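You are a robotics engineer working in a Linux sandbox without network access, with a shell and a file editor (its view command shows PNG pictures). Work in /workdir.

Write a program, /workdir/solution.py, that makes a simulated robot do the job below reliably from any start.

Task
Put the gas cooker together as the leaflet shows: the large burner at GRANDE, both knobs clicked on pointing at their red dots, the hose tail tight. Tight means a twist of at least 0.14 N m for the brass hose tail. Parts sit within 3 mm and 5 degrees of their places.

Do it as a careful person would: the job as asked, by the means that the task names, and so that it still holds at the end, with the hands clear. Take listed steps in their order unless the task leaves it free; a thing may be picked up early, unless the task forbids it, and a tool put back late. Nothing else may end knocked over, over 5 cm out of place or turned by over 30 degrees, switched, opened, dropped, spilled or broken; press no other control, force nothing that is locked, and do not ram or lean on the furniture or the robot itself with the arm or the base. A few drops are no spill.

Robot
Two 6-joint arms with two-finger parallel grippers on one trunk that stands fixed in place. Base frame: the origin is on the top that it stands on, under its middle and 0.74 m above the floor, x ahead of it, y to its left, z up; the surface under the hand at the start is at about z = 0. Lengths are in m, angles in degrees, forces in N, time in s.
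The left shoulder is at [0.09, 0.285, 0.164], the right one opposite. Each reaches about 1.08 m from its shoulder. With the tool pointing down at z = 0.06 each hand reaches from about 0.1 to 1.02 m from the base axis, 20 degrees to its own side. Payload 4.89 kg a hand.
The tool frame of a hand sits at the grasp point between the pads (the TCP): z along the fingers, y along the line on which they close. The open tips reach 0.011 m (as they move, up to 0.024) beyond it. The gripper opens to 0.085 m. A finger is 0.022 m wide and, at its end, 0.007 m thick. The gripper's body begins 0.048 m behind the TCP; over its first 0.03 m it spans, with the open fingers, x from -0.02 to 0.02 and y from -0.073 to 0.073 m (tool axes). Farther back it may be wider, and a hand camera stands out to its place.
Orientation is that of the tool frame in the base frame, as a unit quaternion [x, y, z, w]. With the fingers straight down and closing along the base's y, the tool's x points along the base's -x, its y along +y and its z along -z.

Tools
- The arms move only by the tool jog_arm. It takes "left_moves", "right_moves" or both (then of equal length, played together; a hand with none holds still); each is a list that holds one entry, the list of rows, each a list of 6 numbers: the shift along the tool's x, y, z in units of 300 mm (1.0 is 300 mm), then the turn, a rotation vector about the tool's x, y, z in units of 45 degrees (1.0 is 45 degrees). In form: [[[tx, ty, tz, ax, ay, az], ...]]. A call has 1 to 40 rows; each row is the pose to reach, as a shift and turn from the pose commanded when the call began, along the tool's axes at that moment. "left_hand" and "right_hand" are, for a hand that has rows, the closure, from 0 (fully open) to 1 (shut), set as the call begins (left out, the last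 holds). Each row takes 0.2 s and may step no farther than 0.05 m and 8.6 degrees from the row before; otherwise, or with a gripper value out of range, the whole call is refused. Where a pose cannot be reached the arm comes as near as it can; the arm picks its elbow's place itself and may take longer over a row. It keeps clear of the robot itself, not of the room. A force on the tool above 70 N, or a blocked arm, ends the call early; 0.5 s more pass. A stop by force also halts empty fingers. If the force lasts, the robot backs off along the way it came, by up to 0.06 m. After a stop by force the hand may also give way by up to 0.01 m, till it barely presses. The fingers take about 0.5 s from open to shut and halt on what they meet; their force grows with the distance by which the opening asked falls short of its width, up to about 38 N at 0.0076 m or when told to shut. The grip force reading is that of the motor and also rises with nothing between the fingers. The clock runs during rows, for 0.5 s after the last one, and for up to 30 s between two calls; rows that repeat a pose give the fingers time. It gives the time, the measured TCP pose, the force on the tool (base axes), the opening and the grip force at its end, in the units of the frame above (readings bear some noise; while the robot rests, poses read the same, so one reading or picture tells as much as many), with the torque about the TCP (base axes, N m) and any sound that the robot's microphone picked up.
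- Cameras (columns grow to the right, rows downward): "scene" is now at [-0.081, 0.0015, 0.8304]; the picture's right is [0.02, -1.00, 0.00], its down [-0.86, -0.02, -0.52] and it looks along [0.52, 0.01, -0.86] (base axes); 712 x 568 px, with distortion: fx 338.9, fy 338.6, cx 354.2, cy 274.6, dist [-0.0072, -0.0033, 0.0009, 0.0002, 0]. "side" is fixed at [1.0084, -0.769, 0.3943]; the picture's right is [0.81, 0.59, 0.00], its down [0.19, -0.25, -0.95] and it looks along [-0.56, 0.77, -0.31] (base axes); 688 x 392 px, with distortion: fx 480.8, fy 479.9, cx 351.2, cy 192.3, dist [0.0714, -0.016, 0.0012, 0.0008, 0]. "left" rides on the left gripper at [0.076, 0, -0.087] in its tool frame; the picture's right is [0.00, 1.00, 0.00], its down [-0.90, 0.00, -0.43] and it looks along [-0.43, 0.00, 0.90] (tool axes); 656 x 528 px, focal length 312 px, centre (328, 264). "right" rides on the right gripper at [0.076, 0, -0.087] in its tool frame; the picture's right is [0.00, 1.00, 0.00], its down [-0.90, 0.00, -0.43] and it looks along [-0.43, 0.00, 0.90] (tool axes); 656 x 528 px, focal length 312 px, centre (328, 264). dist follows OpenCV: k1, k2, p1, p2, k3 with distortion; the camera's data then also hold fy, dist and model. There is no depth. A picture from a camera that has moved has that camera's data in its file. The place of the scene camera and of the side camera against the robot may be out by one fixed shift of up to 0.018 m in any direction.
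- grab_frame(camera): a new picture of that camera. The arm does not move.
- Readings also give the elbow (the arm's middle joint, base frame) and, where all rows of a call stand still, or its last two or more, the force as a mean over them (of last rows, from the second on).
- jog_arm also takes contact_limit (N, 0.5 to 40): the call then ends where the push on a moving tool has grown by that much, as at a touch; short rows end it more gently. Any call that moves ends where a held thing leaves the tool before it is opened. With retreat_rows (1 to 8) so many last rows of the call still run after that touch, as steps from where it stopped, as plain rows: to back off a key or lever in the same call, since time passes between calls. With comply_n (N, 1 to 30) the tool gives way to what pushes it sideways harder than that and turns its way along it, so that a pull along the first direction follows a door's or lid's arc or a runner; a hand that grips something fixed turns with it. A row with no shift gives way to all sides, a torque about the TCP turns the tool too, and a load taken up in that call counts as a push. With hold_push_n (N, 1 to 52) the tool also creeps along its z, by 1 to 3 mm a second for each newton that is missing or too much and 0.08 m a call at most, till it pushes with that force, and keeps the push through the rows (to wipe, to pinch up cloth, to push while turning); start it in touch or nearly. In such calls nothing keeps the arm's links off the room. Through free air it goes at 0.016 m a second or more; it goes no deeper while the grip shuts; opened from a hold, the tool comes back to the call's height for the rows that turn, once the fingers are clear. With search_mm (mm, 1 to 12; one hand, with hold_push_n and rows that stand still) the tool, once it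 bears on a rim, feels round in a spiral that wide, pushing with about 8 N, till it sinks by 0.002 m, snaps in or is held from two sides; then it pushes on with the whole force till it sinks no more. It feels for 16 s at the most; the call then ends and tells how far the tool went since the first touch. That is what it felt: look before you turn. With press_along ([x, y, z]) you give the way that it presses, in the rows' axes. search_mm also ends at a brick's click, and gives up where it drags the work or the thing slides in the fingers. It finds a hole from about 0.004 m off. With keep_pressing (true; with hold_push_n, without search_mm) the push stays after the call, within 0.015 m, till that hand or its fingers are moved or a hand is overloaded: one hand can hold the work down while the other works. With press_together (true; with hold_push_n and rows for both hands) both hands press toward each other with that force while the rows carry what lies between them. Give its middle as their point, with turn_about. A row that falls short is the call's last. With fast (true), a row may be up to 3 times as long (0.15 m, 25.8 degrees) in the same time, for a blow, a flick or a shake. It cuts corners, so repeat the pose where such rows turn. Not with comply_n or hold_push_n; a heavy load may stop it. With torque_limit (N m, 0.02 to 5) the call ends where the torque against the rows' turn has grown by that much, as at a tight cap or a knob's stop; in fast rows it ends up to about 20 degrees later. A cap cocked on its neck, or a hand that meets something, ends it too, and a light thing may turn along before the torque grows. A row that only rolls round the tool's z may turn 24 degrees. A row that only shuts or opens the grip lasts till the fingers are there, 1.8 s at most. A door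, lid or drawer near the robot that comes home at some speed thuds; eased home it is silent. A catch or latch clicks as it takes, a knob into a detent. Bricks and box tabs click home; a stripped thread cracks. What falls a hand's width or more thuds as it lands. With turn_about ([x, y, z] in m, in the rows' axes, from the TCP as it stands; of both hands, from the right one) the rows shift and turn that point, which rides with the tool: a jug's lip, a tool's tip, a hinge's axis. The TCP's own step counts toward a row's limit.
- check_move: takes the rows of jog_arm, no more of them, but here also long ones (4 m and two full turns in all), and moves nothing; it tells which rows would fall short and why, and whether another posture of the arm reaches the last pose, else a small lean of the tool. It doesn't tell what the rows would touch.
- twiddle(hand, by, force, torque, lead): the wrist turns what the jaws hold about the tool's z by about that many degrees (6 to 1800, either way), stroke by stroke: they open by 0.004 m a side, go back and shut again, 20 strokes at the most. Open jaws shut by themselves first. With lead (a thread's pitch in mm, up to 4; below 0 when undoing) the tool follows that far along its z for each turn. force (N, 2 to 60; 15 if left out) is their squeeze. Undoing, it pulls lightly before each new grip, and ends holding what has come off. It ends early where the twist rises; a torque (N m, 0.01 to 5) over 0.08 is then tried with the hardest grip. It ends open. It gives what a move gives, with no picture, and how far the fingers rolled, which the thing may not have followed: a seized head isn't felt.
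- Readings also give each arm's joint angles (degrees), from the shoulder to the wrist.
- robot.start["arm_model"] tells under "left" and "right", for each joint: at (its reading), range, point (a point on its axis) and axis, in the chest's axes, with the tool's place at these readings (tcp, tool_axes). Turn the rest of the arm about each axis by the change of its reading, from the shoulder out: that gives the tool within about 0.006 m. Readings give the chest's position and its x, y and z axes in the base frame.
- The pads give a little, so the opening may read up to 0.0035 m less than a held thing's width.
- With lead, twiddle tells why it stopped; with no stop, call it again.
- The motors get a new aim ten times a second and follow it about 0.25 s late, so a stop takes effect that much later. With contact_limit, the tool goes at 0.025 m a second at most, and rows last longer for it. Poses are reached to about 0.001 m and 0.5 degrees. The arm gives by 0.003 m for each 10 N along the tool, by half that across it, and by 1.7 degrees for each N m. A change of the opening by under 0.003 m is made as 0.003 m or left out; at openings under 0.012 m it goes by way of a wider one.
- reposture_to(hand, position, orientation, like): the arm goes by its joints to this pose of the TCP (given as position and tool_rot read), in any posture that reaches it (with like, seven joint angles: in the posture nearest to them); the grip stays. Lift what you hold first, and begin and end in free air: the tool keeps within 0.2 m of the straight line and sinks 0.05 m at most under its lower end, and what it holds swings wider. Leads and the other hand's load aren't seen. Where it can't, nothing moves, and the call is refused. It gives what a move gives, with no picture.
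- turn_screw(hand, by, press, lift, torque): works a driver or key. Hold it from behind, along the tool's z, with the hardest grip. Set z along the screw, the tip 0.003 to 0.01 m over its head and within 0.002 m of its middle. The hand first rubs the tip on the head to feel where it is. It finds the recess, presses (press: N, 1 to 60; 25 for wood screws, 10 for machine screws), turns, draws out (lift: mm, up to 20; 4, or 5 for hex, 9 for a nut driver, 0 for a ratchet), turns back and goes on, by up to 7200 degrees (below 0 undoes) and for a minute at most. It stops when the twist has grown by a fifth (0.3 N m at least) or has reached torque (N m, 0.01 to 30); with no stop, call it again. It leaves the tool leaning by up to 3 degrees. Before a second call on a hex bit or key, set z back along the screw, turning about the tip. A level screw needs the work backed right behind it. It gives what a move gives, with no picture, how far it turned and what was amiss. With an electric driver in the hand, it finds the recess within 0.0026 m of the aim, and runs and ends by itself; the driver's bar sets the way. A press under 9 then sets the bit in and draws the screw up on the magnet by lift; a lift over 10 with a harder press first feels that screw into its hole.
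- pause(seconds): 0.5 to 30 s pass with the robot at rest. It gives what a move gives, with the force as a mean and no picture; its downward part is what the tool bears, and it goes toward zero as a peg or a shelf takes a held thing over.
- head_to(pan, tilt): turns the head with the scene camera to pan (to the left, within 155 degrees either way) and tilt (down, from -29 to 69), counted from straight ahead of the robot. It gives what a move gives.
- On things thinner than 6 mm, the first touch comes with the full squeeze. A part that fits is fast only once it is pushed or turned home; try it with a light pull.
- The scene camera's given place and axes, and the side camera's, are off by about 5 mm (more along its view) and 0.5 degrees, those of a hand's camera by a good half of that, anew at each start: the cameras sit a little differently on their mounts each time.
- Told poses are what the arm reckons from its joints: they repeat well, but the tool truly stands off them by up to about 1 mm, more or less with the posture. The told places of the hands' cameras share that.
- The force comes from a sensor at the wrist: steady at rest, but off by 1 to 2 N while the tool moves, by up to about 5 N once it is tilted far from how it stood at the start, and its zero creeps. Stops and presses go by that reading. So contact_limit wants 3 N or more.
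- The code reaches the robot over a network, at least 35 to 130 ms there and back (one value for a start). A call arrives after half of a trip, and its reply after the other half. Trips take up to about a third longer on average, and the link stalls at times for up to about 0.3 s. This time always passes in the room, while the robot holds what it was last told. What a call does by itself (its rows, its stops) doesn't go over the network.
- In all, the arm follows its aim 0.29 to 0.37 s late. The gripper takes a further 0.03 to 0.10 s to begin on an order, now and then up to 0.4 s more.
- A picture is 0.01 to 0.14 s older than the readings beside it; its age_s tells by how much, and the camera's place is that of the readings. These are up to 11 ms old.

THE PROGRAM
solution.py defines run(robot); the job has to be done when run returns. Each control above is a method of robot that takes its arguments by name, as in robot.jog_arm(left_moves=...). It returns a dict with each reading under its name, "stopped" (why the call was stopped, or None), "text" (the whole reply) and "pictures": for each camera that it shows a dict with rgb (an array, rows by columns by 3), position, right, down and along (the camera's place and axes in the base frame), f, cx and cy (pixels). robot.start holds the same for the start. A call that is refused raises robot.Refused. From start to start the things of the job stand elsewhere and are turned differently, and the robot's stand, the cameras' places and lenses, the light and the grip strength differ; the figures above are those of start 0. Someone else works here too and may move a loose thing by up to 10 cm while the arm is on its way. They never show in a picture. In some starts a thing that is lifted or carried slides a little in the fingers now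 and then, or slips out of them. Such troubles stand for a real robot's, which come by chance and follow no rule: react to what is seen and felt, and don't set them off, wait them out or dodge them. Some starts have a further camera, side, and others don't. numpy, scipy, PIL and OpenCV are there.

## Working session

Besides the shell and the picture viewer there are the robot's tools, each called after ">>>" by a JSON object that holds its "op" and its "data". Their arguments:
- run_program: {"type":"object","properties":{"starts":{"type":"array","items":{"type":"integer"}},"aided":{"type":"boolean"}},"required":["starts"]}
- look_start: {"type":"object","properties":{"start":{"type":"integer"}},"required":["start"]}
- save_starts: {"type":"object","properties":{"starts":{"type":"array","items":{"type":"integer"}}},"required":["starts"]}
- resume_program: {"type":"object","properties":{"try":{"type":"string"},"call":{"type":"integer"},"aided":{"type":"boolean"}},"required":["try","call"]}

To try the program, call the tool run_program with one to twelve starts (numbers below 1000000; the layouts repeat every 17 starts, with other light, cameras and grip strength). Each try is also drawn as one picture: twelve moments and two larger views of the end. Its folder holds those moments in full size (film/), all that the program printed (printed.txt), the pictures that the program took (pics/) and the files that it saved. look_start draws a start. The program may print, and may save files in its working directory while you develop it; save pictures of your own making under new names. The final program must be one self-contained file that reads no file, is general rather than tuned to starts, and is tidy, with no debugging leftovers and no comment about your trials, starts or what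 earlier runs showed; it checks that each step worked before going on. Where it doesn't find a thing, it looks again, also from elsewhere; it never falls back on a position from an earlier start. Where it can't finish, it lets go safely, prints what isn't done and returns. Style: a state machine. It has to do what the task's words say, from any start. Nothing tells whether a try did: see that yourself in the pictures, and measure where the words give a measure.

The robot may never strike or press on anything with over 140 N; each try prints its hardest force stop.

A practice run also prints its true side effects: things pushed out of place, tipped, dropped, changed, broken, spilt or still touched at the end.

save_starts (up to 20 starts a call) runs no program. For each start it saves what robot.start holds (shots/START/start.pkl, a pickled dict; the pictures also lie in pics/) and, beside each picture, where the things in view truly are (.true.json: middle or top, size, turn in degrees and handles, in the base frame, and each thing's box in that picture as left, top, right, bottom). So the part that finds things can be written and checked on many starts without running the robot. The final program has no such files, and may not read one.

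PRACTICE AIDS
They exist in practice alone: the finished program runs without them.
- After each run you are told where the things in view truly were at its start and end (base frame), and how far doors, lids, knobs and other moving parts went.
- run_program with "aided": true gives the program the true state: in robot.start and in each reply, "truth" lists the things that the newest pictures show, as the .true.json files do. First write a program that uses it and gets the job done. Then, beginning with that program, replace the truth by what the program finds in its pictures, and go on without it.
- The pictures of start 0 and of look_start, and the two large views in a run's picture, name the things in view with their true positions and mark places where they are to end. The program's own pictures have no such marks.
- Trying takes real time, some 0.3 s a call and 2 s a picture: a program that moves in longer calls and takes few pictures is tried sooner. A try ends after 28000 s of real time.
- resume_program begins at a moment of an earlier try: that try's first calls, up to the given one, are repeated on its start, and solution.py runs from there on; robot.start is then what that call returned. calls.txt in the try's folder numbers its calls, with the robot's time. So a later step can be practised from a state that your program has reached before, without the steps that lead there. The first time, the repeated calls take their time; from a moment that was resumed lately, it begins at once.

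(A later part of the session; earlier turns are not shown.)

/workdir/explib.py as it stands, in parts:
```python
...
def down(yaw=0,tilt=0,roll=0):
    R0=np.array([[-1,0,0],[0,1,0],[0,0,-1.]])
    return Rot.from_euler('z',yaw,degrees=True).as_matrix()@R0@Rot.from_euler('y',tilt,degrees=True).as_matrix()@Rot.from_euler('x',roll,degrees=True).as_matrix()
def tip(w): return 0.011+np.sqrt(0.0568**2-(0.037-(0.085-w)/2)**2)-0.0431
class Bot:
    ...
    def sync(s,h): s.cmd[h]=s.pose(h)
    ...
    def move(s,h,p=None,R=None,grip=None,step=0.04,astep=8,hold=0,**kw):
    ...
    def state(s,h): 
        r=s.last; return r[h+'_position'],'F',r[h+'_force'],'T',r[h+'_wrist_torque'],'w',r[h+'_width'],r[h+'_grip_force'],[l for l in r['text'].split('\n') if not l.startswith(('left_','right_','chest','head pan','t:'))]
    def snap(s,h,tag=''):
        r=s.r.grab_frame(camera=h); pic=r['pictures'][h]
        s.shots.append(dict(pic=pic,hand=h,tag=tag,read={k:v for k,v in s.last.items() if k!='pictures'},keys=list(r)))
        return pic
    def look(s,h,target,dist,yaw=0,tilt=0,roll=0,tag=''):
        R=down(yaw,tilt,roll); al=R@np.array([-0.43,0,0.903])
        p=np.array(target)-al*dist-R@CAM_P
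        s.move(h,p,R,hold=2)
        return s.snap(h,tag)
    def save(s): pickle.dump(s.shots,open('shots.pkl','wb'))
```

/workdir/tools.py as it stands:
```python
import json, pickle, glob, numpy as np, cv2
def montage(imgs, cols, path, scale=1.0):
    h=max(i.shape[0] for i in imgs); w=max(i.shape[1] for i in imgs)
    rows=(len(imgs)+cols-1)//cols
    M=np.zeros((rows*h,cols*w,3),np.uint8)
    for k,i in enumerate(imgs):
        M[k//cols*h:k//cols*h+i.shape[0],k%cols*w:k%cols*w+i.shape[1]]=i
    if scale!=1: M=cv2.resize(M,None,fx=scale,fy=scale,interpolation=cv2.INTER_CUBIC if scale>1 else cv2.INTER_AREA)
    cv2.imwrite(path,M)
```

>>> {"op": "run_program", "data": {"starts": [0]}}

```text
start 0: the program ran to its end; ended at 324 s after 223 calls; force stops 0; side effects: none; picture: runs/006_start0/film.png
truly, at the start (base frame, m): gas cooker body middle [0.502, -0.023, 0.04], turned 93.0 degrees; steel drip dish middle [0.573, -0.389, 0.01], turned 93.0 degrees; large burner head middle [0.535, -0.276, 0.017], turned 93.0 degrees; large brass flame ring middle [0.453, -0.28, 0.012], turned 93.0 degrees; large black burner cap middle [0.258, -0.308, 0.007], turned -151.0 degrees; black pan support middle [0.422, -0.401, 0.031], turned 93.0 degrees; steel drip dish middle [0.557, 0.34, 0.01], turned 90.0 degrees; small burner head middle [0.504, 0.243, 0.016], turned -57.0 degrees; small brass flame ring middle [0.443, 0.225, 0.012], turned 90.0 degrees; small black burner cap middle [0.302, 0.229, 0.009], turned 156.0 degrees; black pan support middle [0.405, 0.344, 0.031], turned 90.0 degrees; black cooker knob middle [0.615, -0.266, 0.015], turned 73.0 degrees; black cooker knob middle [0.605, 0.22, 0.015], turned 110.0 degrees;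 brass hose tail middle [0.627, 0.278, 0.023], turned 90.0 degrees; small burner tray middle [0.485, 0.3, 0.007], turned 90.0 degrees; gas cooker leaflet middle [0.182, -0.032, 0.133], turned 85.0 degrees
truly, at the end (base frame, m): gas cooker body middle [0.502, -0.023, 0.04], turned 93.0 degrees; steel drip dish middle [0.573, -0.39, 0.01], turned 94.0 degrees; large burner head middle [0.535, -0.276, 0.017], turned 97.0 degrees; large brass flame ring middle [0.453, -0.28, 0.012], turned 98.0 degrees; large black burner cap middle [0.258, -0.308, 0.007], turned -151.0 degrees; black pan support middle [0.422, -0.401, 0.031], turned 94.0 degrees; steel drip dish middle [0.557, 0.34, 0.01], turned 90.0 degrees; small burner head middle [0.504, 0.244, 0.016], turned -56.0 degrees; small brass flame ring middle [0.443, 0.225, 0.012], turned 90.0 degrees; small black burner cap middle [0.302, 0.229, 0.009], turned 156.0 degrees; black pan support middle [0.405, 0.344, 0.031], turned 90.0 degrees; black cooker knob middle [0.615, -0.268, 0.015], turned 73.0 degrees; black cooker knob middle [0.605, 0.22, 0.015], turned 110.0 degrees; brass hose tail middle [0.628, 0.278, 0.023], turned 90.0 degrees; large burner tray middle [0.499, -0.353, 0.007], turned 93.0 degrees; small burner tray middle [0.485, 0.3, 0.007], turned 90.0 degrees
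0.012)
STOP stopped in row 1 (right hand): the force on the tool changed by as much as was asked; the commanded pose now lies on the row's line, as far along as the tool got []
   ([0.6147, -0.2682, 0.0405], 'F', [0.3, 0.0, 0.5], 'T', [-0.03, 0.02, -0.02], 'w', 0.012)
dish ([0.5724, -0.4387, 0.0328], 'F', [0.3, 0.3, 0.7], 'T', [-0.07, 0.01, -0.01], 'w', 0.0048)
   ([0.573, -0.4387, 0.1504], 'F', [0.5, 0.1, -1.3], 'T', [-0.07, 0.06, -0.06], 'w', 0.0048)
STOP stopped in row 1 (right hand): the force on the tool changed by as much as was asked; the commanded pose now lies on the row's line, as far along as the tool got []
   ([0.5729, -0.4387, 0.0324], 'F', [0.1, 0.3, 0.6], 'T', [-0.07, -0.03, -0.01], 'w', 0.0048)
support ([0.4469, -0.3734, 0.0679], 'F', [0.7, 0.5, 0.3], 'T', [-0.06, 0.07, 0.02], 'w', 0.0048)
   ([0.447, -0.3733, 0.1502], 'F', [0.2, 0.2, -2.4], 'T', [0.0, -0.02, -0.01], 'w', 0.0048)
STOP stopped in row 1 (right hand): the force on the tool changed by as much as was asked; the commanded pose now lies on the row's line, as far along as the tool got []
   ([0.4469, -0.3732, 0.0681], 'F', [-0.2, 0.1, 0.6], 'T', [0.02, -0.03, 0.0], 'w', 0.0048)
tail ([0.6253, 0.2784, 0.0337], 'F', [0.8, -0.1, 0.5], 'T', [0.03, 0.12, 0.0], 'w', 0.0229)
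   ([0.6257, 0.2784, 0.1513], 'F', [0.7, 0.1, -0.5], 'T', [0.0, 0.07, -0.04], 'w', 0.0229)
STOP stopped in row 1 (left hand): the force on the tool changed by as much as was asked; the commanded pose now lies on the row's line, as far along as the tool got []
   ([0.6259, 0.2778, 0.0336], 'F', [1.2, -0.3, 0.6], 'T', [0.03, 0.2, 0.02], 'w', 0.0229)
headS ([0.5041, 0.2433, 0.0396], 'F', [0.4, 0.3, 0.3], 'T', [-0.01, 0.08, 0.02], 'w', 0.0399)
   ([0.5046, 0.2432, 0.1503], 'F', [0.5, 0.1, -0.4], 'T', [0.01, 0.07, -0.01], 'w', 0.0399)
STOP stopped in row 1 (left hand): the force on the tool changed by as much as was asked; the commanded pose now lies on the row's line, as far along as the tool got []
   ([0.5041, 0.2436, 0.0395], 'F', [0.8, 0.7, 0.9], 'T', [-0.06, 0.11, 0.02], 'w', 0.0397)
ringS ([0.4422, 0.2247, 0.0319], 'F', [1.0, -0.3, 0.2], 'T', [0.04, 0.14, 0.01], 'w', 0.0399)
   ([0.4423, 0.2245, 0.15], 'F', [1.3, 0.1, -0.5], 'T', [0.0, 0.19, 0.0], 'w', 0.0399)
STOP stopped in row 1 (left hand): the force on the tool changed by as much as was asked; the commanded pose now lies on the row's line, as far along as the tool got []
   ([0.4423, 0.2249, 0.0317], 'F', [1.3, 0.3, 1.0], 'T', [-0.02, 0.17, 0.0], 'w', 0.0399)
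```

```bash
cd /workdir; grep -v 'force on the tool changed' runs/006_start0/printed.txt | head -14 | cut -c1-200; python3 -c "
from vis0 import *
S=pickle.load(open('runs/006_start0/shots.pkl','rb'))
a=[];b=[]
for s in S:
    if 'side' in s['tag']:
        h=95 if s['tag'].startswith(('dish','supp')) else 70
        h=120 if s['tag'].startswith(('dish','supp')) else 70
        im=s['pic']['rgb'][264-h:264+h,328-h:328+h,::-1][::-1,::-1]; im=cv2.resize(im,(380,380),interpolation=cv2.INTER_CUBIC); cv2.putText(im,s['tag'],(5,20),0,0.6,(0,0,255),2); a.append(im)
    if 'held' in s['tag']:
        im=s['pic']['rgb'][170:450,188:468,::-1].copy(); b.append(im)
montage(a,5,'view/a.png'); montage(b,5,'view/b.png',1.2)
"
```

```text
headL ([0.5354, -0.2759, 0.0368], 'F', [-0.3, 0.6, 0.0], 'T', [-0.1, -0.04, -0.02], 'w', 0.054)
   ([0.5353, -0.2757, 0.1497], 'F', [-0.1, 0.4, -1.5], 'T', [-0.06, -0.02, -0.05], 'w', 0.054)
   ([0.5355, -0.2757, 0.0367], 'F', [0.3, 0.6, 1.3], 'T', [-0.12, 0.03, 0.0], 'w', 0.0536)
ringL ([0.4529, -0.2793, 0.0322], 'F', [-0.9, 3.0, 6.5], 'T', [0.16, 0.04, 0.0], 'w', 0.054)
   ([0.4528, -0.2799, 0.1501], 'F', [0.0, 0.2, -1.2], 'T', [-0.04, 0.02, -0.04], 'w', 0.054)
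   ([0.4528, -0.2797, 0.0321], 'F', [0.1, 0.0, 1.0], 'T', [0.02, 0.01, -0.01], 'w', 0.0536)
STOP None ["right hand out of reach, approached as far as the arm can: row 1 (row 1: the arm would meet the robot's body; short by 0.029 m and 0.0 degrees)"]
capL ([0.2576, -0.308, 0.0516], 'F', [0.1, -0.1, 0.4], 'T', [0.0, 0.02, 0.0], 'w', 0.0)
STOP None ["right hand out of reach, approached as far as the arm can: row 1 (row 1: the arm would meet the robot's body; short by 0.01 m and 0.0 degrees)"]
   ([0.2583, -0.3071, 0.1497], 'F', [0.2, 0.7, -0.6], 'T', [-0.11, 0.02, -0.03], 'w', 0.0)
STOP None ["right hand out of reach, approached as far as the arm can: row 3 (row 3: the arm would meet the robot's body; short by 0.009 m and 0.0 degrees)"]
STOP None ["right hand out of reach, approached as far as the arm can: row 1 (row 1: the arm would meet the robot's body; short by 0.032 m and 0.0 degrees)"]
   ([0.2584, -0.3076, 0.0506], 'F', [0.2, 0.3, 0.4], 'T', [-0.04, 0.01, -0.01], 'w', 0.0)
knob ([0.6147, -0.268, 0.0407], 'F', [0.0, 0.0, 0.7], 'T', [-0.04, 0.01, -0.02], 'w', 0.012)
```

View /workdir/view/a.png

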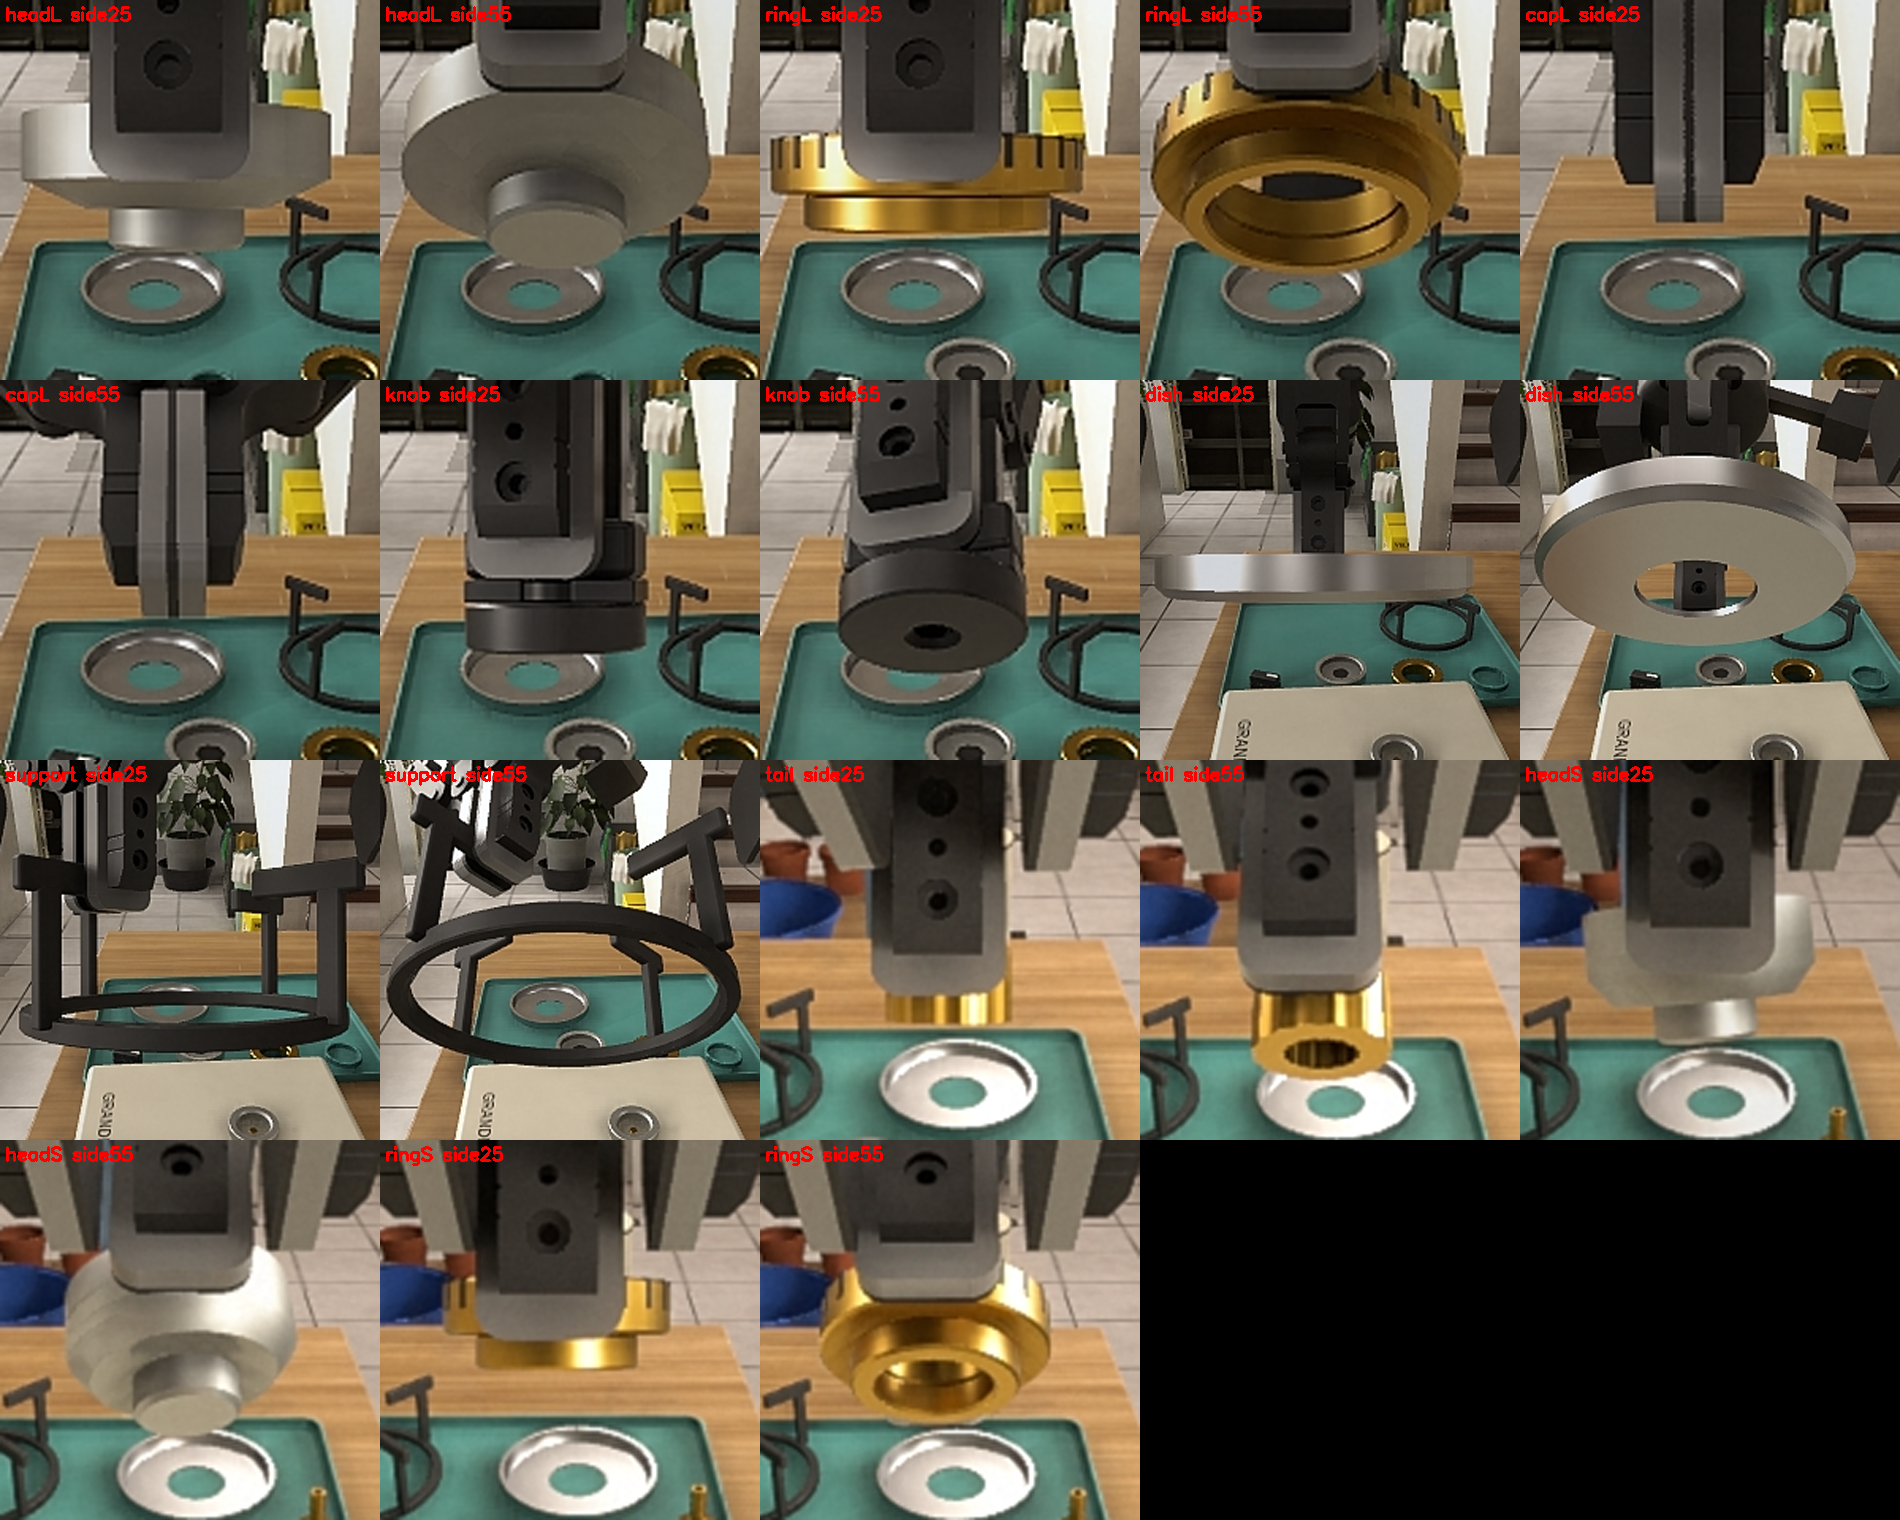

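View /workdir/view/b.png

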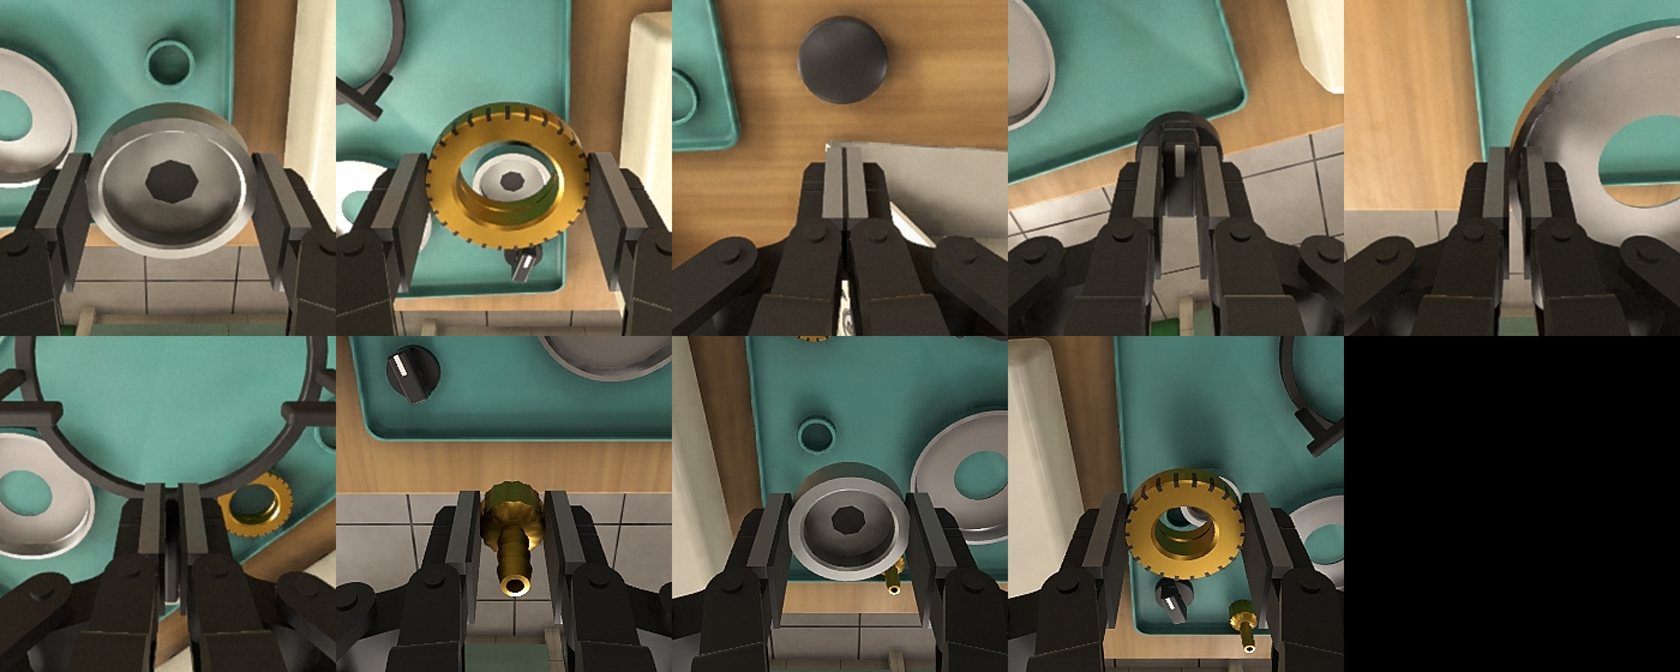

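```bash
cd /workdir; cp runs/006_start0/shots.pkl parts0.pkl; cat explib.py > solution.py; cat >> solution.py <<'E'
def run(robot):
    b=Bot(robot)
    def check(h,wps):
        p0,R0=b.cmd[h]; rows=[]
        for p,R in wps: rows.append(list(R0.T@(np.array(p)-p0)/0.3)+list(Rot.from_matrix(R0.T@R).as_rotvec(degrees=True)/45))
        return robot.check_move(**{h+'_moves':[rows]})
    h='right'
    b.move(h,[0.45,-0.3,0.2],down(0))
    r=check(h,[([0.258,-0.308,0.15],down(90)),([0.258,-0.308,0.022],down(90))]); print(r)
    r=check(h,[([0.3,-0.308,0.15],down(0)),([0.3,-0.308,0.022],down(0))]); print(r)
    for h,pts in (('right',[(0.258,-0.308),(0.247,-0.429),(0.228,-0.261),(0.3,-0.32)]),('left',[(0.267,0.287),(0.274,0.259),(0.266,0.212)])):
      sg=1 if h=='right' else -1
      for yaw in (-135,-90,-45,0,45,90,135,175):
        b.move(h,[0.45,-0.3*sg,0.2],down(0)); b.move(h,R=down(yaw*sg))
        for p in pts:
            out=''
            for lean in (0,10,20,30):
                a=np.array([p[0]-0.06,p[1]+0.42*sg,0]); a/=np.linalg.norm(a)
                R=Rot.from_rotvec(np.cross([0,0,1],a)*np.radians(lean)).as_matrix()@down(yaw*sg)
                t=check(h,[(np.r_[p,0.022]-R[:,2]*0.08,R),(np.r_[p,0.022],R)])['text']
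                out+=' | '+('ok' if 'short' not in t else t[t.find('row'):][:0]+('body' if 'body' in t else t[:80])+t[t.find('short by')+8:][:7])
            print(h,p,yaw*sg,out)
      b.move(h,R=down(0))
E
```

```text
(no output)
```

>>> {"op": "run_program", "data": {"starts": [0]}}

```text
start 0: the program ran to its end; ended at 137 s after 261 calls; force stops 0; side effects: none; picture: runs/007_start0/film.png
truly, at the start (base frame, m): gas cooker body middle [0.502, -0.023, 0.04], turned 93.0 degrees; steel drip dish middle [0.573, -0.389, 0.01], turned 93.0 degrees; large burner head middle [0.535, -0.276, 0.017], turned 93.0 degrees; large brass flame ring middle [0.453, -0.28, 0.012], turned 93.0 degrees; large black burner cap middle [0.258, -0.308, 0.007], turned -151.0 degrees; black pan support middle [0.422, -0.401, 0.031], turned 93.0 degrees; steel drip dish middle [0.557, 0.34, 0.01], turned 90.0 degrees; small burner head middle [0.504, 0.243, 0.016], turned -57.0 degrees; small brass flame ring middle [0.443, 0.225, 0.012], turned 90.0 degrees; small black burner cap middle [0.302, 0.229, 0.009], turned 156.0 degrees; black pan support middle [0.405, 0.344, 0.031], turned 90.0 degrees; black cooker knob middle [0.615, -0.266, 0.015], turned 73.0 degrees; black cooker knob middle [0.605, 0.22, 0.015], turned 110.0 degrees; brass hose tail middle [0.627, 0.278, 0.023], turned 90.0 degrees; small burner tray middle [0.485, 0.3, 0.007], turned 90.0 degrees; gas cooker leaflet middle [0.182, -0.032, 0.133], turned 85.0 degrees
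truly, at the end (base frame, m): gas cooker body middle [0.502, -0.023, 0.04], turned 93.0 degrees; steel drip dish middle [0.573, -0.389, 0.01], turned 93.0 degrees; large burner head middle [0.535, -0.276, 0.017], turned 93.0 degrees; large brass flame ring middle [0.453, -0.28, 0.012], turned 93.0 degrees; large black burner cap middle [0.258, -0.308, 0.007], turned -151.0 degrees; black pan support middle [0.422, -0.401, 0.031], turned 93.0 degrees; steel drip dish middle [0.557, 0.34, 0.01], turned 90.0 degrees; small burner head middle [0.504, 0.243, 0.016], turned -57.0 degrees; small brass flame ring middle [0.443, 0.225, 0.012], turned 90.0 degrees; small black burner cap middle [0.302, 0.229, 0.009], turned 156.0 degrees; black pan support middle [0.405, 0.344, 0.031], turned 90.0 degrees; black cooker knob middle [0.615, -0.266, 0.015], turned 73.0 degrees; black cooker knob middle [0.605, 0.22, 0.015], turned 110.0 degrees; brass hose tail middle [0.627, 0.278, 0.023], turned 90.0 degrees; small burner tray middle [0.485, 0.3, 0.007], turned 90.0 degrees; large burner tray middle [0.499, -0.353, 0.007], turned 93.0 degrees
| body 0.032  | body 0.015  | ok | ok
right (0.228, -0.261) 45  | body 0.026  | ok | ok | ok
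right (0.3, -0.32) 45  | ok | ok | ok | ok
right (0.258, -0.308) 90  | body 0.03 m | ok | ok | ok
right (0.247, -0.429) 90  | body 0.018  | body 0.015  | ok | ok
right (0.228, -0.261) 90  | body 0.026  | ok | ok | ok
right (0.3, -0.32) 90  | ok | ok | ok | ok
right (0.258, -0.308) 135  | body 0.03 m | ok | ok | ok
right (0.247, -0.429) 135  | right hand would fall short: row 1, 2 (row 1: joint 6 at its end (1 is at the sh 0.02 m | body 0.015  | ok | ok
right (0.228, -0.261) 135  | body 0.026  | ok | ok | ok
right (0.3, -0.32) 135  | ok | ok | ok | ok
right (0.258, -0.308) 175  | right hand would fall short: row 1, 2 (row 1: joint 6 at its end (1 is at the sh 0.086  | ok | ok | ok
right (0.247, -0.429) 175  | right hand would fall short: row 1, 2 (row 1: joint 6 at its end (1 is at the sh 0.25 m | right hand would fall short: row 1, 2 (row 1: joint 6 at its end (1 is at the sh 0.238  | right hand would fall short: row 1, 2 (row 1: joint 6 at its end (1 is at the sh 0.231  | right hand would fall short: row 1, 2 (row 1: joint 6 at its end (1 is at the sh 0.225 
right (0.228, -0.261) 175  | body 0.02 m | ok | ok | ok
right (0.3, -0.32) 175  | right hand would fall short: row 1, 2 (row 1: joint 6 at its end (1 is at the sh 0.124  | ok | ok | ok
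left (0.267, 0.287) 135  | body 0.01 m | ok | ok | ok
left (0.274, 0.259) 135  | ok | ok | ok | ok
left (0.266, 0.212) 135  | ok | ok | ok | ok
left (0.267, 0.287) 90  | body 0.01 m | ok | ok | ok
left (0.274, 0.259) 90  | ok | ok | ok | ok
left (0.266, 0.212) 90  | ok | ok | ok | ok
left (0.267, 0.287) 45  | body 0.01 m | ok | ok | ok
left (0.274, 0.259) 45  | ok | ok | ok | ok
left (0.266, 0.212) 45  | ok | ok | ok | ok
left (0.267, 0.287) 0  | body 0.01 m | ok | ok | ok
left (0.274, 0.259) 0  | ok | ok | ok | ok
left (0.266, 0.212) 0  | ok | ok | ok | ok
left (0.267, 0.287) -45  | body 0.01 m | ok | ok | ok
left (0.274, 0.259) -45  | ok | ok | ok | ok
left (0.266, 0.212) -45  | ok | ok | ok | ok
left (0.267, 0.287) -90  | body 0.01 m | ok | ok | ok
left (0.274, 0.259) -90  | ok | ok | ok | ok
left (0.266, 0.212) -90  | ok | ok | ok | ok
left (0.267, 0.287) -135  | body 0.01 m | ok | ok | ok
left (0.274, 0.259) -135  | ok | ok | ok | ok
left (0.266, 0.212) -135  | ok | ok | ok | ok
left (0.267, 0.287) -175  | body 0.005  | ok | ok | ok
left (0.274, 0.259) -175  | ok | ok | ok | ok
left (0.266, 0.212) -175  | ok | ok | ok | ok
```

```bash
cd /workdir; head -20 runs/007_start0/printed.txt | cut -c1-700; cat > kin0.py <<'E'
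import pickle, numpy as np
from scipy.spatial.transform import Rotation as Rot
np.set_printoptions(precision=4,suppress=True,linewidth=200)
d=pickle.load(open('shots/0/start.pkl','rb'))
for h in('left','right'):
    m=d['arm_model'][h]; q=np.array([0,0,0,0,0,90,0.])
    P=np.array(m['point']+[m['tcp']]); A=np.array(m['axis']); T=np.array(m['tool_axes']).T
    for j in range(7):
        if j==2: continue
        R=Rot.from_rotvec(A[j]*np.radians(q[j]-m['at'][j])).as_matrix()
        P[j+1:]=(P[j+1:]-P[j])@R.T+P[j]; A[j+1:]=A[j+1:]@R.T; T=R@T
    print(h); print(np.c_[P[:7],A]); print(P[7]); print(T)
E
python3 kin0.py
```

```text
{'stopped': None, 'text': "right hand would fall short: row 2 (row 2: the arm would meet the robot's body; short by 0.029 m and 0.0 degrees; no clear posture reaches the last pose from here; it does with the tool turned by [0.0, -15.0, 0.0] degrees about the base axes)", 'right hand would fall short': "row 2 (row 2: the arm would meet the robot's body; short by 0.029 m and 0.0 degrees; no clear posture reaches the last pose from here; it does with the tool turned by [0.0, -15.0, 0.0] degrees about the base axes)", 'pictures': {}}
{'stopped': None, 'text': 'every row is in reach', 'every row is in reach': '', 'pictures': {}}
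right (0.258, -0.308) -135  | body 0.03 m | ok | ok | ok
right (0.247, -0.429) -135  | body 0.032  | body 0.015  | ok | ok
right (0.228, -0.261) -135  | body 0.026  | ok | ok | ok
right (0.3, -0.32) -135  | ok | ok | ok | ok
right (0.258, -0.308) -90  | body 0.03 m | ok | ok | ok
right (0.247, -0.429) -90  | body 0.018  | body 0.015  | ok | ok
right (0.228, -0.261) -90  | body 0.026  | ok | ok | ok
right (0.3, -0.32) -90  | ok | ok | ok | ok
right (0.258, -0.308) -45  | body 0.03 m | ok | ok | ok
right (0.247, -0.429) -45  | body 0.035  | body 0.055  | ok | ok
right (0.228, -0.261) -45  | body 0.026  | ok | ok | ok
right (0.3, -0.32) -45  | ok | ok | ok | ok
right (0.258, -0.308) 0  | body 0.053  | ok | ok | ok
right (0.247, -0.429) 0  | body 0.018  | body 0.015  | ok | ok
right (0.228, -0.261) 0  | body 0.026  | ok | ok | ok
right (0.3, -0.32) 0  | ok | ok | ok | ok
right (0.258, -0.308) 45  | body 0.03 m | ok | ok | ok
right (0.247, -0.429) 45  | body 0.032  | body 0.015  | ok | ok
left
[[ 0.06    0.42    0.      0.      0.     -1.    ]
 [ 0.06    0.282   0.      0.      1.      0.    ]
 [ 0.06    0.282   0.      0.      0.      0.    ]
 [ 0.06    0.413   0.425   0.      1.      0.    ]
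 [ 0.06    0.4131  0.8171 -0.     -1.      0.    ]
 [ 0.06    0.286   0.8171  1.     -0.     -0.    ]
 [ 0.16    0.286   0.7171  0.      0.0001  1.    ]]
[0.16   0.286  0.5751]
[[-1.     -0.     -0.    ]
 [-0.      1.     -0.0001]
 [ 0.     -0.0001 -1.    ]]
right
[[ 0.06   -0.42    0.      0.      0.      1.    ]
 [ 0.06   -0.282   0.      0.0001  1.      0.    ]
 [ 0.06   -0.282   0.      0.      0.      0.    ]
 [ 0.06   -0.413   0.4251  0.0001  1.      0.    ]
 [ 0.0601 -0.413   0.817  -0.0001 -1.      0.    ]
 [ 0.0602 -0.286   0.817  -1.      0.0001  0.    ]
 [ 0.1602 -0.286   0.717  -0.     -0.0001 -1.    ]]
[ 0.1601 -0.2861  0.5749]
[[-1.     -0.     -0.    ]
 [-0.      1.     -0.0001]
 [ 0.     -0.0001 -1.    ]]
```

View /workdir/runs/006_start0/film.png

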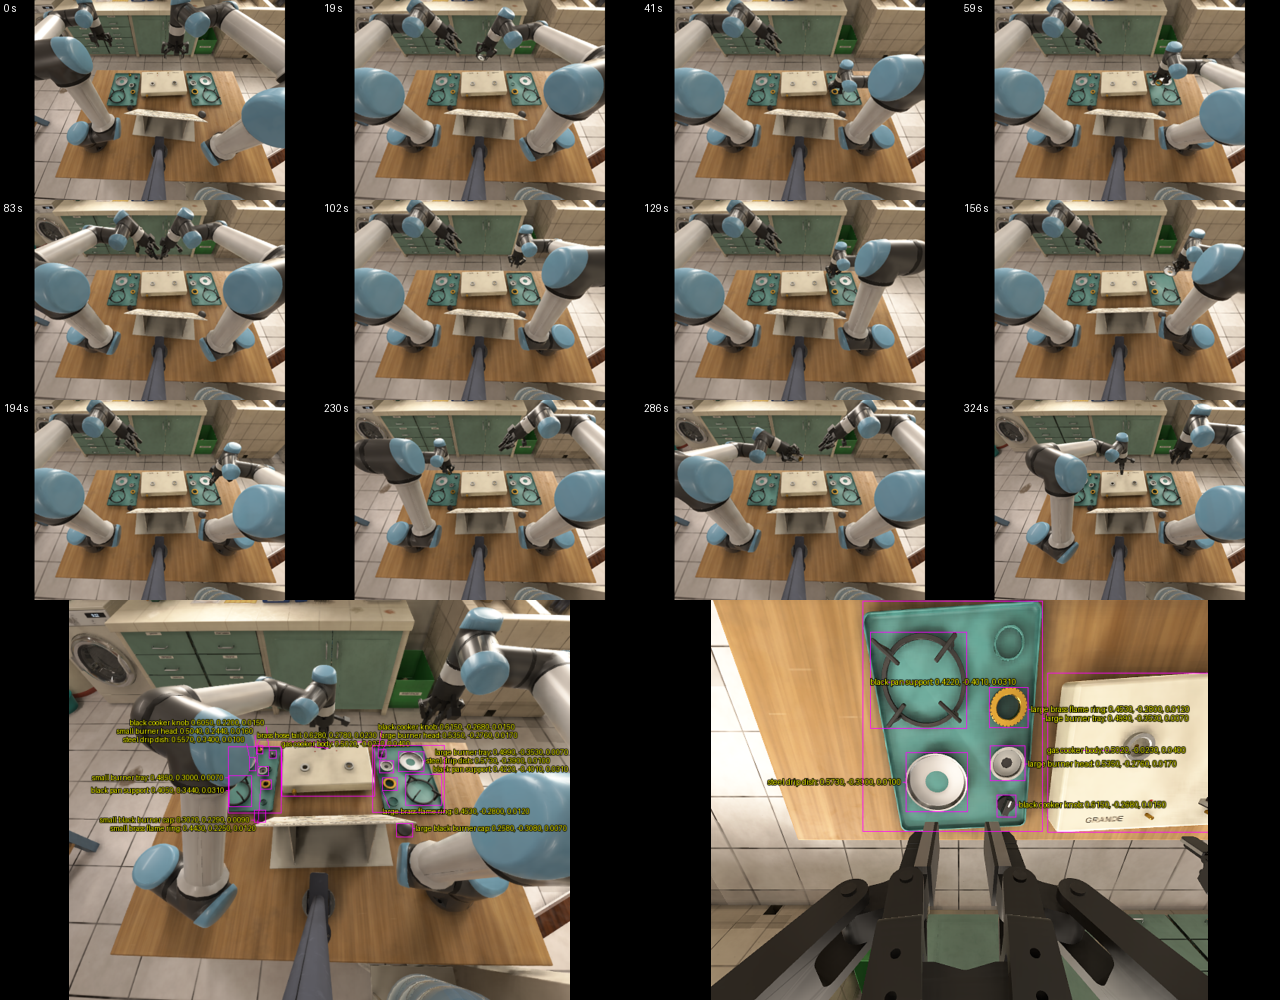

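```bash
cd /workdir; cat explib.py > solution.py; cat >> solution.py <<'E'
def run(robot):
    b=Bot(robot); h='right'
    yawC=93.47; Rk=Rot.from_euler('z',yawC,degrees=True).as_matrix()
    W=lambda x,y:(Rk@[x/1000,y/1000,0]+[0.51816,-0.02215,0])[:2]
    def views(name,p,d=0.15,vs=((0,0),(0,25),(70,-20),(-60,-20))):
        for y,t in vs: b.look(h,p,d+(0.02 if t<0 else 0),y,t,tag=name)
        b.move(h,b.cmd[h][0]+[0,0,0.05],down(0))
    def pick(name,xy,ztip,w,wopen,yaw,tilt=0):
        R=down(yaw,tilt); p=np.r_[xy,ztip]-R[:,2]*tip(w)
        b.move(h,p+[0,0,0.16],R,grip=wopen,hold=1); b.move(h,p+[0,0,0.03]); b.move(h,p,contact_limit=5,hold=1)
        b.move(h,grip=0,hold=4); print(name,'pick',b.state(h)[:9])
        b.move(h,p+[0,0,0.02],step=0.01); b.move(h,p+[0,0,0.16],hold=2)
    def place(name,xy,z,wopen,R,push=8,off=np.zeros(3)):
        p=np.r_[xy,z]+off
        b.move(h,np.r_[p[:2],0.19],R,hold=1); b.snap(h,name+' hover')
        b.move(h,p+[0,0,0.015],hold=1); b.snap(h,name+' near')
        b.move(h,p-[0,0,0.01],contact_limit=5,step=0.002); print(name,'touch',b.state(h)[:7])
        b.move(h,hold=5,hold_push_n=push); b.sync(h); print(name,'push',b.state(h))
        if wopen:
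            b.move(h,grip=wopen,hold=3); b.move(h,np.r_[p[:2],0.19])
    b.move('left',[0.45,0.55,0.3],down(0))
    b.move(h,[0.5,-0.39,0.15],down(0),grip=0.04,hold=2); b.move(h,[0.7,-0.55,0.06]);  b.move(h,[0.62,-0.55,0.04]); b.move(h,[0.62,-0.55,0.01],contact_limit=4,step=0.002); print('table',b.last[h+'_position'][2]-tip(0.04))
    b.move(h,[0.62,-0.55,0.15],grip=0.085)
    views('dish',[0.573,-0.389,0.012],0.17); views('headL',[0.535,-0.276,0.025]); views('ringL',[0.453,-0.28,0.018]); views('knob',[0.615,-0.266,0.02])
    views('support',[0.422,-0.401,0.04],0.19,((0,0),(0,25),(70,0),(-60,0)))
    b.move(h,[0.55,0.0,0.25],down(0))
    views('tail',[0.627,0.278,0.025],0.16); views('ringS',[0.443,0.225,0.018],0.16,((0,0),(0,25),(130,-10))); views('headS',[0.504,0.243,0.025],0.16,((0,0),(0,25),(130,-10)))
    b.move(h,[0.55,-0.1,0.25],down(0))
    A=W(-88,25)
    pick('dish',(0.573,-0.389-0.0496),0.008,0.005,0.02,0); place('dish',A+[0,-0.0496],0.094,0.02,down(0)); b.look(h,[*A,0.07],0.2,tag='A dish')
    pick('head',(0.535,-0.276),0.016,0.054,0.07,0); place('head',A,0.097,0.07,down(0)); b.look(h,[*A,0.07],0.2,tag='A head')
    pick('ring',(0.453,-0.28),0.011,0.054,0.07,0); place('ring',A,0.109,0.07,down(0)); b.look(h,[*A,0.07],0.2,tag='A ring')
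    b.move(h,[0.35,-0.32,0.2],down(0,15))
    pick('cap',(0.258,-0.308),0.0035,0.056,0.07,0,15)
    b.move(h,[0.45,-0.32,0.25],down(0,15))
    c=np.array([0.55,0,0.27]); b.move('left',[0.5,0.35,0.3],down(0)); b.look('left',c,0.27,-90,-40); b.shots.pop()
    for a in (25,55):
        R=Rot.from_euler('x',a,degrees=True).as_matrix()@down(90,15)
        b.move(h,c-R@np.array([0,0,0.02]),R,hold=1); b.look('left',c,0.15,-90,-40,tag='capL side%d'%a)
    b.look('left',c,0.27,-90,-40); b.shots.pop(); b.move('left',[0.45,0.55,0.3],down(0))
    R=down(0,15); place('cap',A,0.094,0.07,R,off=-R[:,2]*tip(0.056)); b.move(h,b.cmd[h][0]+[0,0,0.03],grip=0.085); views('A cap',[*A,0.1],0.15)
    o=lambda a:0.036*np.array([np.cos(np.radians(a)),np.sin(np.radians(a))])
    pick('support',np.array([0.422,-0.401])+o(48),0.046,0.005,0.025,48); place('support',A+o(48.4),0.134,0.025,down(48.4)); b.move(h,grip=0.085); b.look(h,[*A,0.09],0.22,tag='A support')
    pick('knob',(0.615,-0.266),0.0165,0.012,0.03,-17); place('knob',W(-45,-83),0.113,0,down(3.47),push=15)
    for f in (25,35,50):
        b.move(h,hold=6,hold_push_n=f); b.sync(h); print('knob',f,b.state(h))
    b.move(h,grip=0.03,hold=3); b.move(h,b.cmd[h][0]+[0,0,0.08]); b.move(h,grip=0.085); views('A knob',[*W(-45,-83),0.08],0.17,((0,0),(0,25),(130,-10)))
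    b.move(h,[0.55,0.0,0.25],down(0))
    pick('tail',(0.627,0.278),0.008,0.023,0.04,0); place('tail',W(130,135),0.105,0,down(0),push=4)
    for k in range(3):
        r=robot.twiddle(hand=h,by=900,force=20,torque=0.2,lead=1.5); b.last=r; b.sync(h); print(b.state(h)); b.snap(h,'tw')
    b.move(h,b.cmd[h][0]+[0,0,0.1]); b.look(h,[*W(130,135),0.08],0.17,tag='A tail')
    b.save()
E
```

```text
(no output)
```

>>> {"op": "run_program", "data": {"starts": [0]}}

```text
start 0: the program ran to its end; ended at 396 s after 226 calls; force stops 0; side effects: none; picture: runs/008_start0/film.png
truly, at the start (base frame, m): gas cooker body middle [0.502, -0.023, 0.04], turned 93.0 degrees; steel drip dish middle [0.573, -0.389, 0.01], turned 93.0 degrees; large burner head middle [0.535, -0.276, 0.017], turned 93.0 degrees; large brass flame ring middle [0.453, -0.28, 0.012], turned 93.0 degrees; large black burner cap middle [0.258, -0.308, 0.007], turned -151.0 degrees; black pan support middle [0.422, -0.401, 0.031], turned 93.0 degrees; steel drip dish middle [0.557, 0.34, 0.01], turned 90.0 degrees; small burner head middle [0.504, 0.243, 0.016], turned -57.0 degrees; small brass flame ring middle [0.443, 0.225, 0.012], turned 90.0 degrees; small black burner cap middle [0.302, 0.229, 0.009], turned 156.0 degrees; black pan support middle [0.405, 0.344, 0.031], turned 90.0 degrees; black cooker knob middle [0.615, -0.266, 0.015], turned 73.0 degrees; black cooker knob middle [0.605, 0.22, 0.015], turned 110.0 degrees; brass hose tail middle [0.627, 0.278, 0.023], turned 90.0 degrees; small burner tray middle [0.485, 0.3, 0.007], turned 90.0 degrees; gas cooker leaflet middle [0.182, -0.032, 0.133], turned 85.0 degrees
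truly, at the end (base frame, m): gas cooker body middle [0.502, -0.023, 0.04], turned 93.0 degrees; steel drip dish middle [0.5, -0.111, 0.072], turned 94.0 degrees; large burner head middle [0.498, -0.111, 0.079], turned 92.0 degrees; large brass flame ring middle [0.501, -0.109, 0.095], turned 114.0 degrees; large black burner cap middle [0.258, -0.312, 0.007], turned -149.0 degrees; black pan support middle [0.498, -0.111, 0.093], turned 93.0 degrees; steel drip dish middle [0.557, 0.34, 0.01], turned 90.0 degrees; small burner head middle [0.504, 0.243, 0.016], turned -57.0 degrees; small brass flame ring middle [0.443, 0.225, 0.012], turned 90.0 degrees; small black burner cap middle [0.302, 0.229, 0.009], turned 156.0 degrees; black pan support middle [0.405, 0.344, 0.031], turned 90.0 degrees; black cooker knob middle [0.604, -0.062, 0.079], turned 94.0 degrees; black cooker knob middle [0.605, 0.22, 0.015], turned 110.0 degrees; brass hose tail middle [0.627, 0.278, 0.023], turned 90.0 degrees; gas cooker leaflet middle [0.222, -0.034, 0.133], turned 90.0 degrees; small burner tray middle [0.485, 0.3, 0.007], turned 90.0 degrees
arm was blocked (upper arm on something outside); the commanded pose is now the measured one ['right hand out of reach, approached as far as the arm can: row 8 (row 8: joint 3 at its end (1 is at the shoulder); short by 0.013 m and 0.0 degrees)']
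STOP stopped in row 3 (right hand): the arm was blocked (upper arm on something outside); the commanded pose is now the measured one []
STOP stopped in row 2 (right hand): the arm was blocked (upper arm on something outside); the commanded pose is now the measured one []
tail pick ([0.608, 0.2535, 0.1602], 'F', [0.4, -0.4, -0.8], 'T', [0.06, 0.05, -0.01], 'w', 0.0, 30.7, ["right joints allow a turn about the tool's z of: [130.0, -210.0]", 'the right upper arm leant on something, up to 6 N', 'hardest press of base, trunk or arm so far: 78 N', 'stops so far: 8'])
STOP stopped in row 5 (right hand): the arm was blocked (upper arm on something outside); the commanded pose is now the measured one []
STOP stopped in row 3 (right hand): the arm was blocked (upper arm on something outside); the commanded pose is now the measured one ['right hand out of reach, approached as far as the arm can: row 2 (row 2: joint 3 at its end (1 is at the shoulder); short by 0.013 m and 0.0 degrees)']
STOP stopped in row 13 (right hand): the force on the tool changed by as much as was asked; the commanded pose now lies on the row's line, as far along as the tool got []
tail touch ([0.3757, 0.0991, 0.1016], 'F', [0.1, -0.4, 1.4], 'T', [0.02, 0.0, 0.0], 'w', 0.0)
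tail push ([0.3757, 0.0991, 0.1016], 'F', [-0.6, -1.0, 3.2], 'T', [0.03, -0.01, 0.0], 'w', 0.0, 28.2, ["right joints allow a turn about the tool's z of: [130.0, -220.0]", 'hardest press of base, trunk or arm so far: 82 N', 'stops so far: 10'])
([0.3757, 0.0991, 0.1016], 'F', [-0.1, -0.3, 0.8], 'T', [0.02, -0.03, 0.0], 'w', 0.0, 31.3, ['hardest press of base, trunk or arm so far: 82 N', 'stops so far: 10', 'fingers rolled: 0.0', 'strokes: 0', 'stopped: the jaws are shut, and hold nothing'])
([0.3757, 0.0991, 0.1016], 'F', [-0.1, -0.2, 0.7], 'T', [0.03, -0.02, 0.0], 'w', 0.0, 30.3, ['hardest press of base, trunk or arm so far: 82 N', 'stops so far: 10', 'fingers rolled: 0.0', 'strokes: 0', 'stopped: the jaws are shut, and hold nothing'])
([0.3757, 0.0991, 0.1016], 'F', [-0.1, -0.4, 0.7], 'T', [0.03, -0.04, 0.0], 'w', 0.0, 30.9, ['hardest press of base, trunk or arm so far: 82 N', 'stops so far: 10', 'fingers rolled: 0.0', 'strokes: 0', 'stopped: the jaws are shut, and hold nothing'])
```

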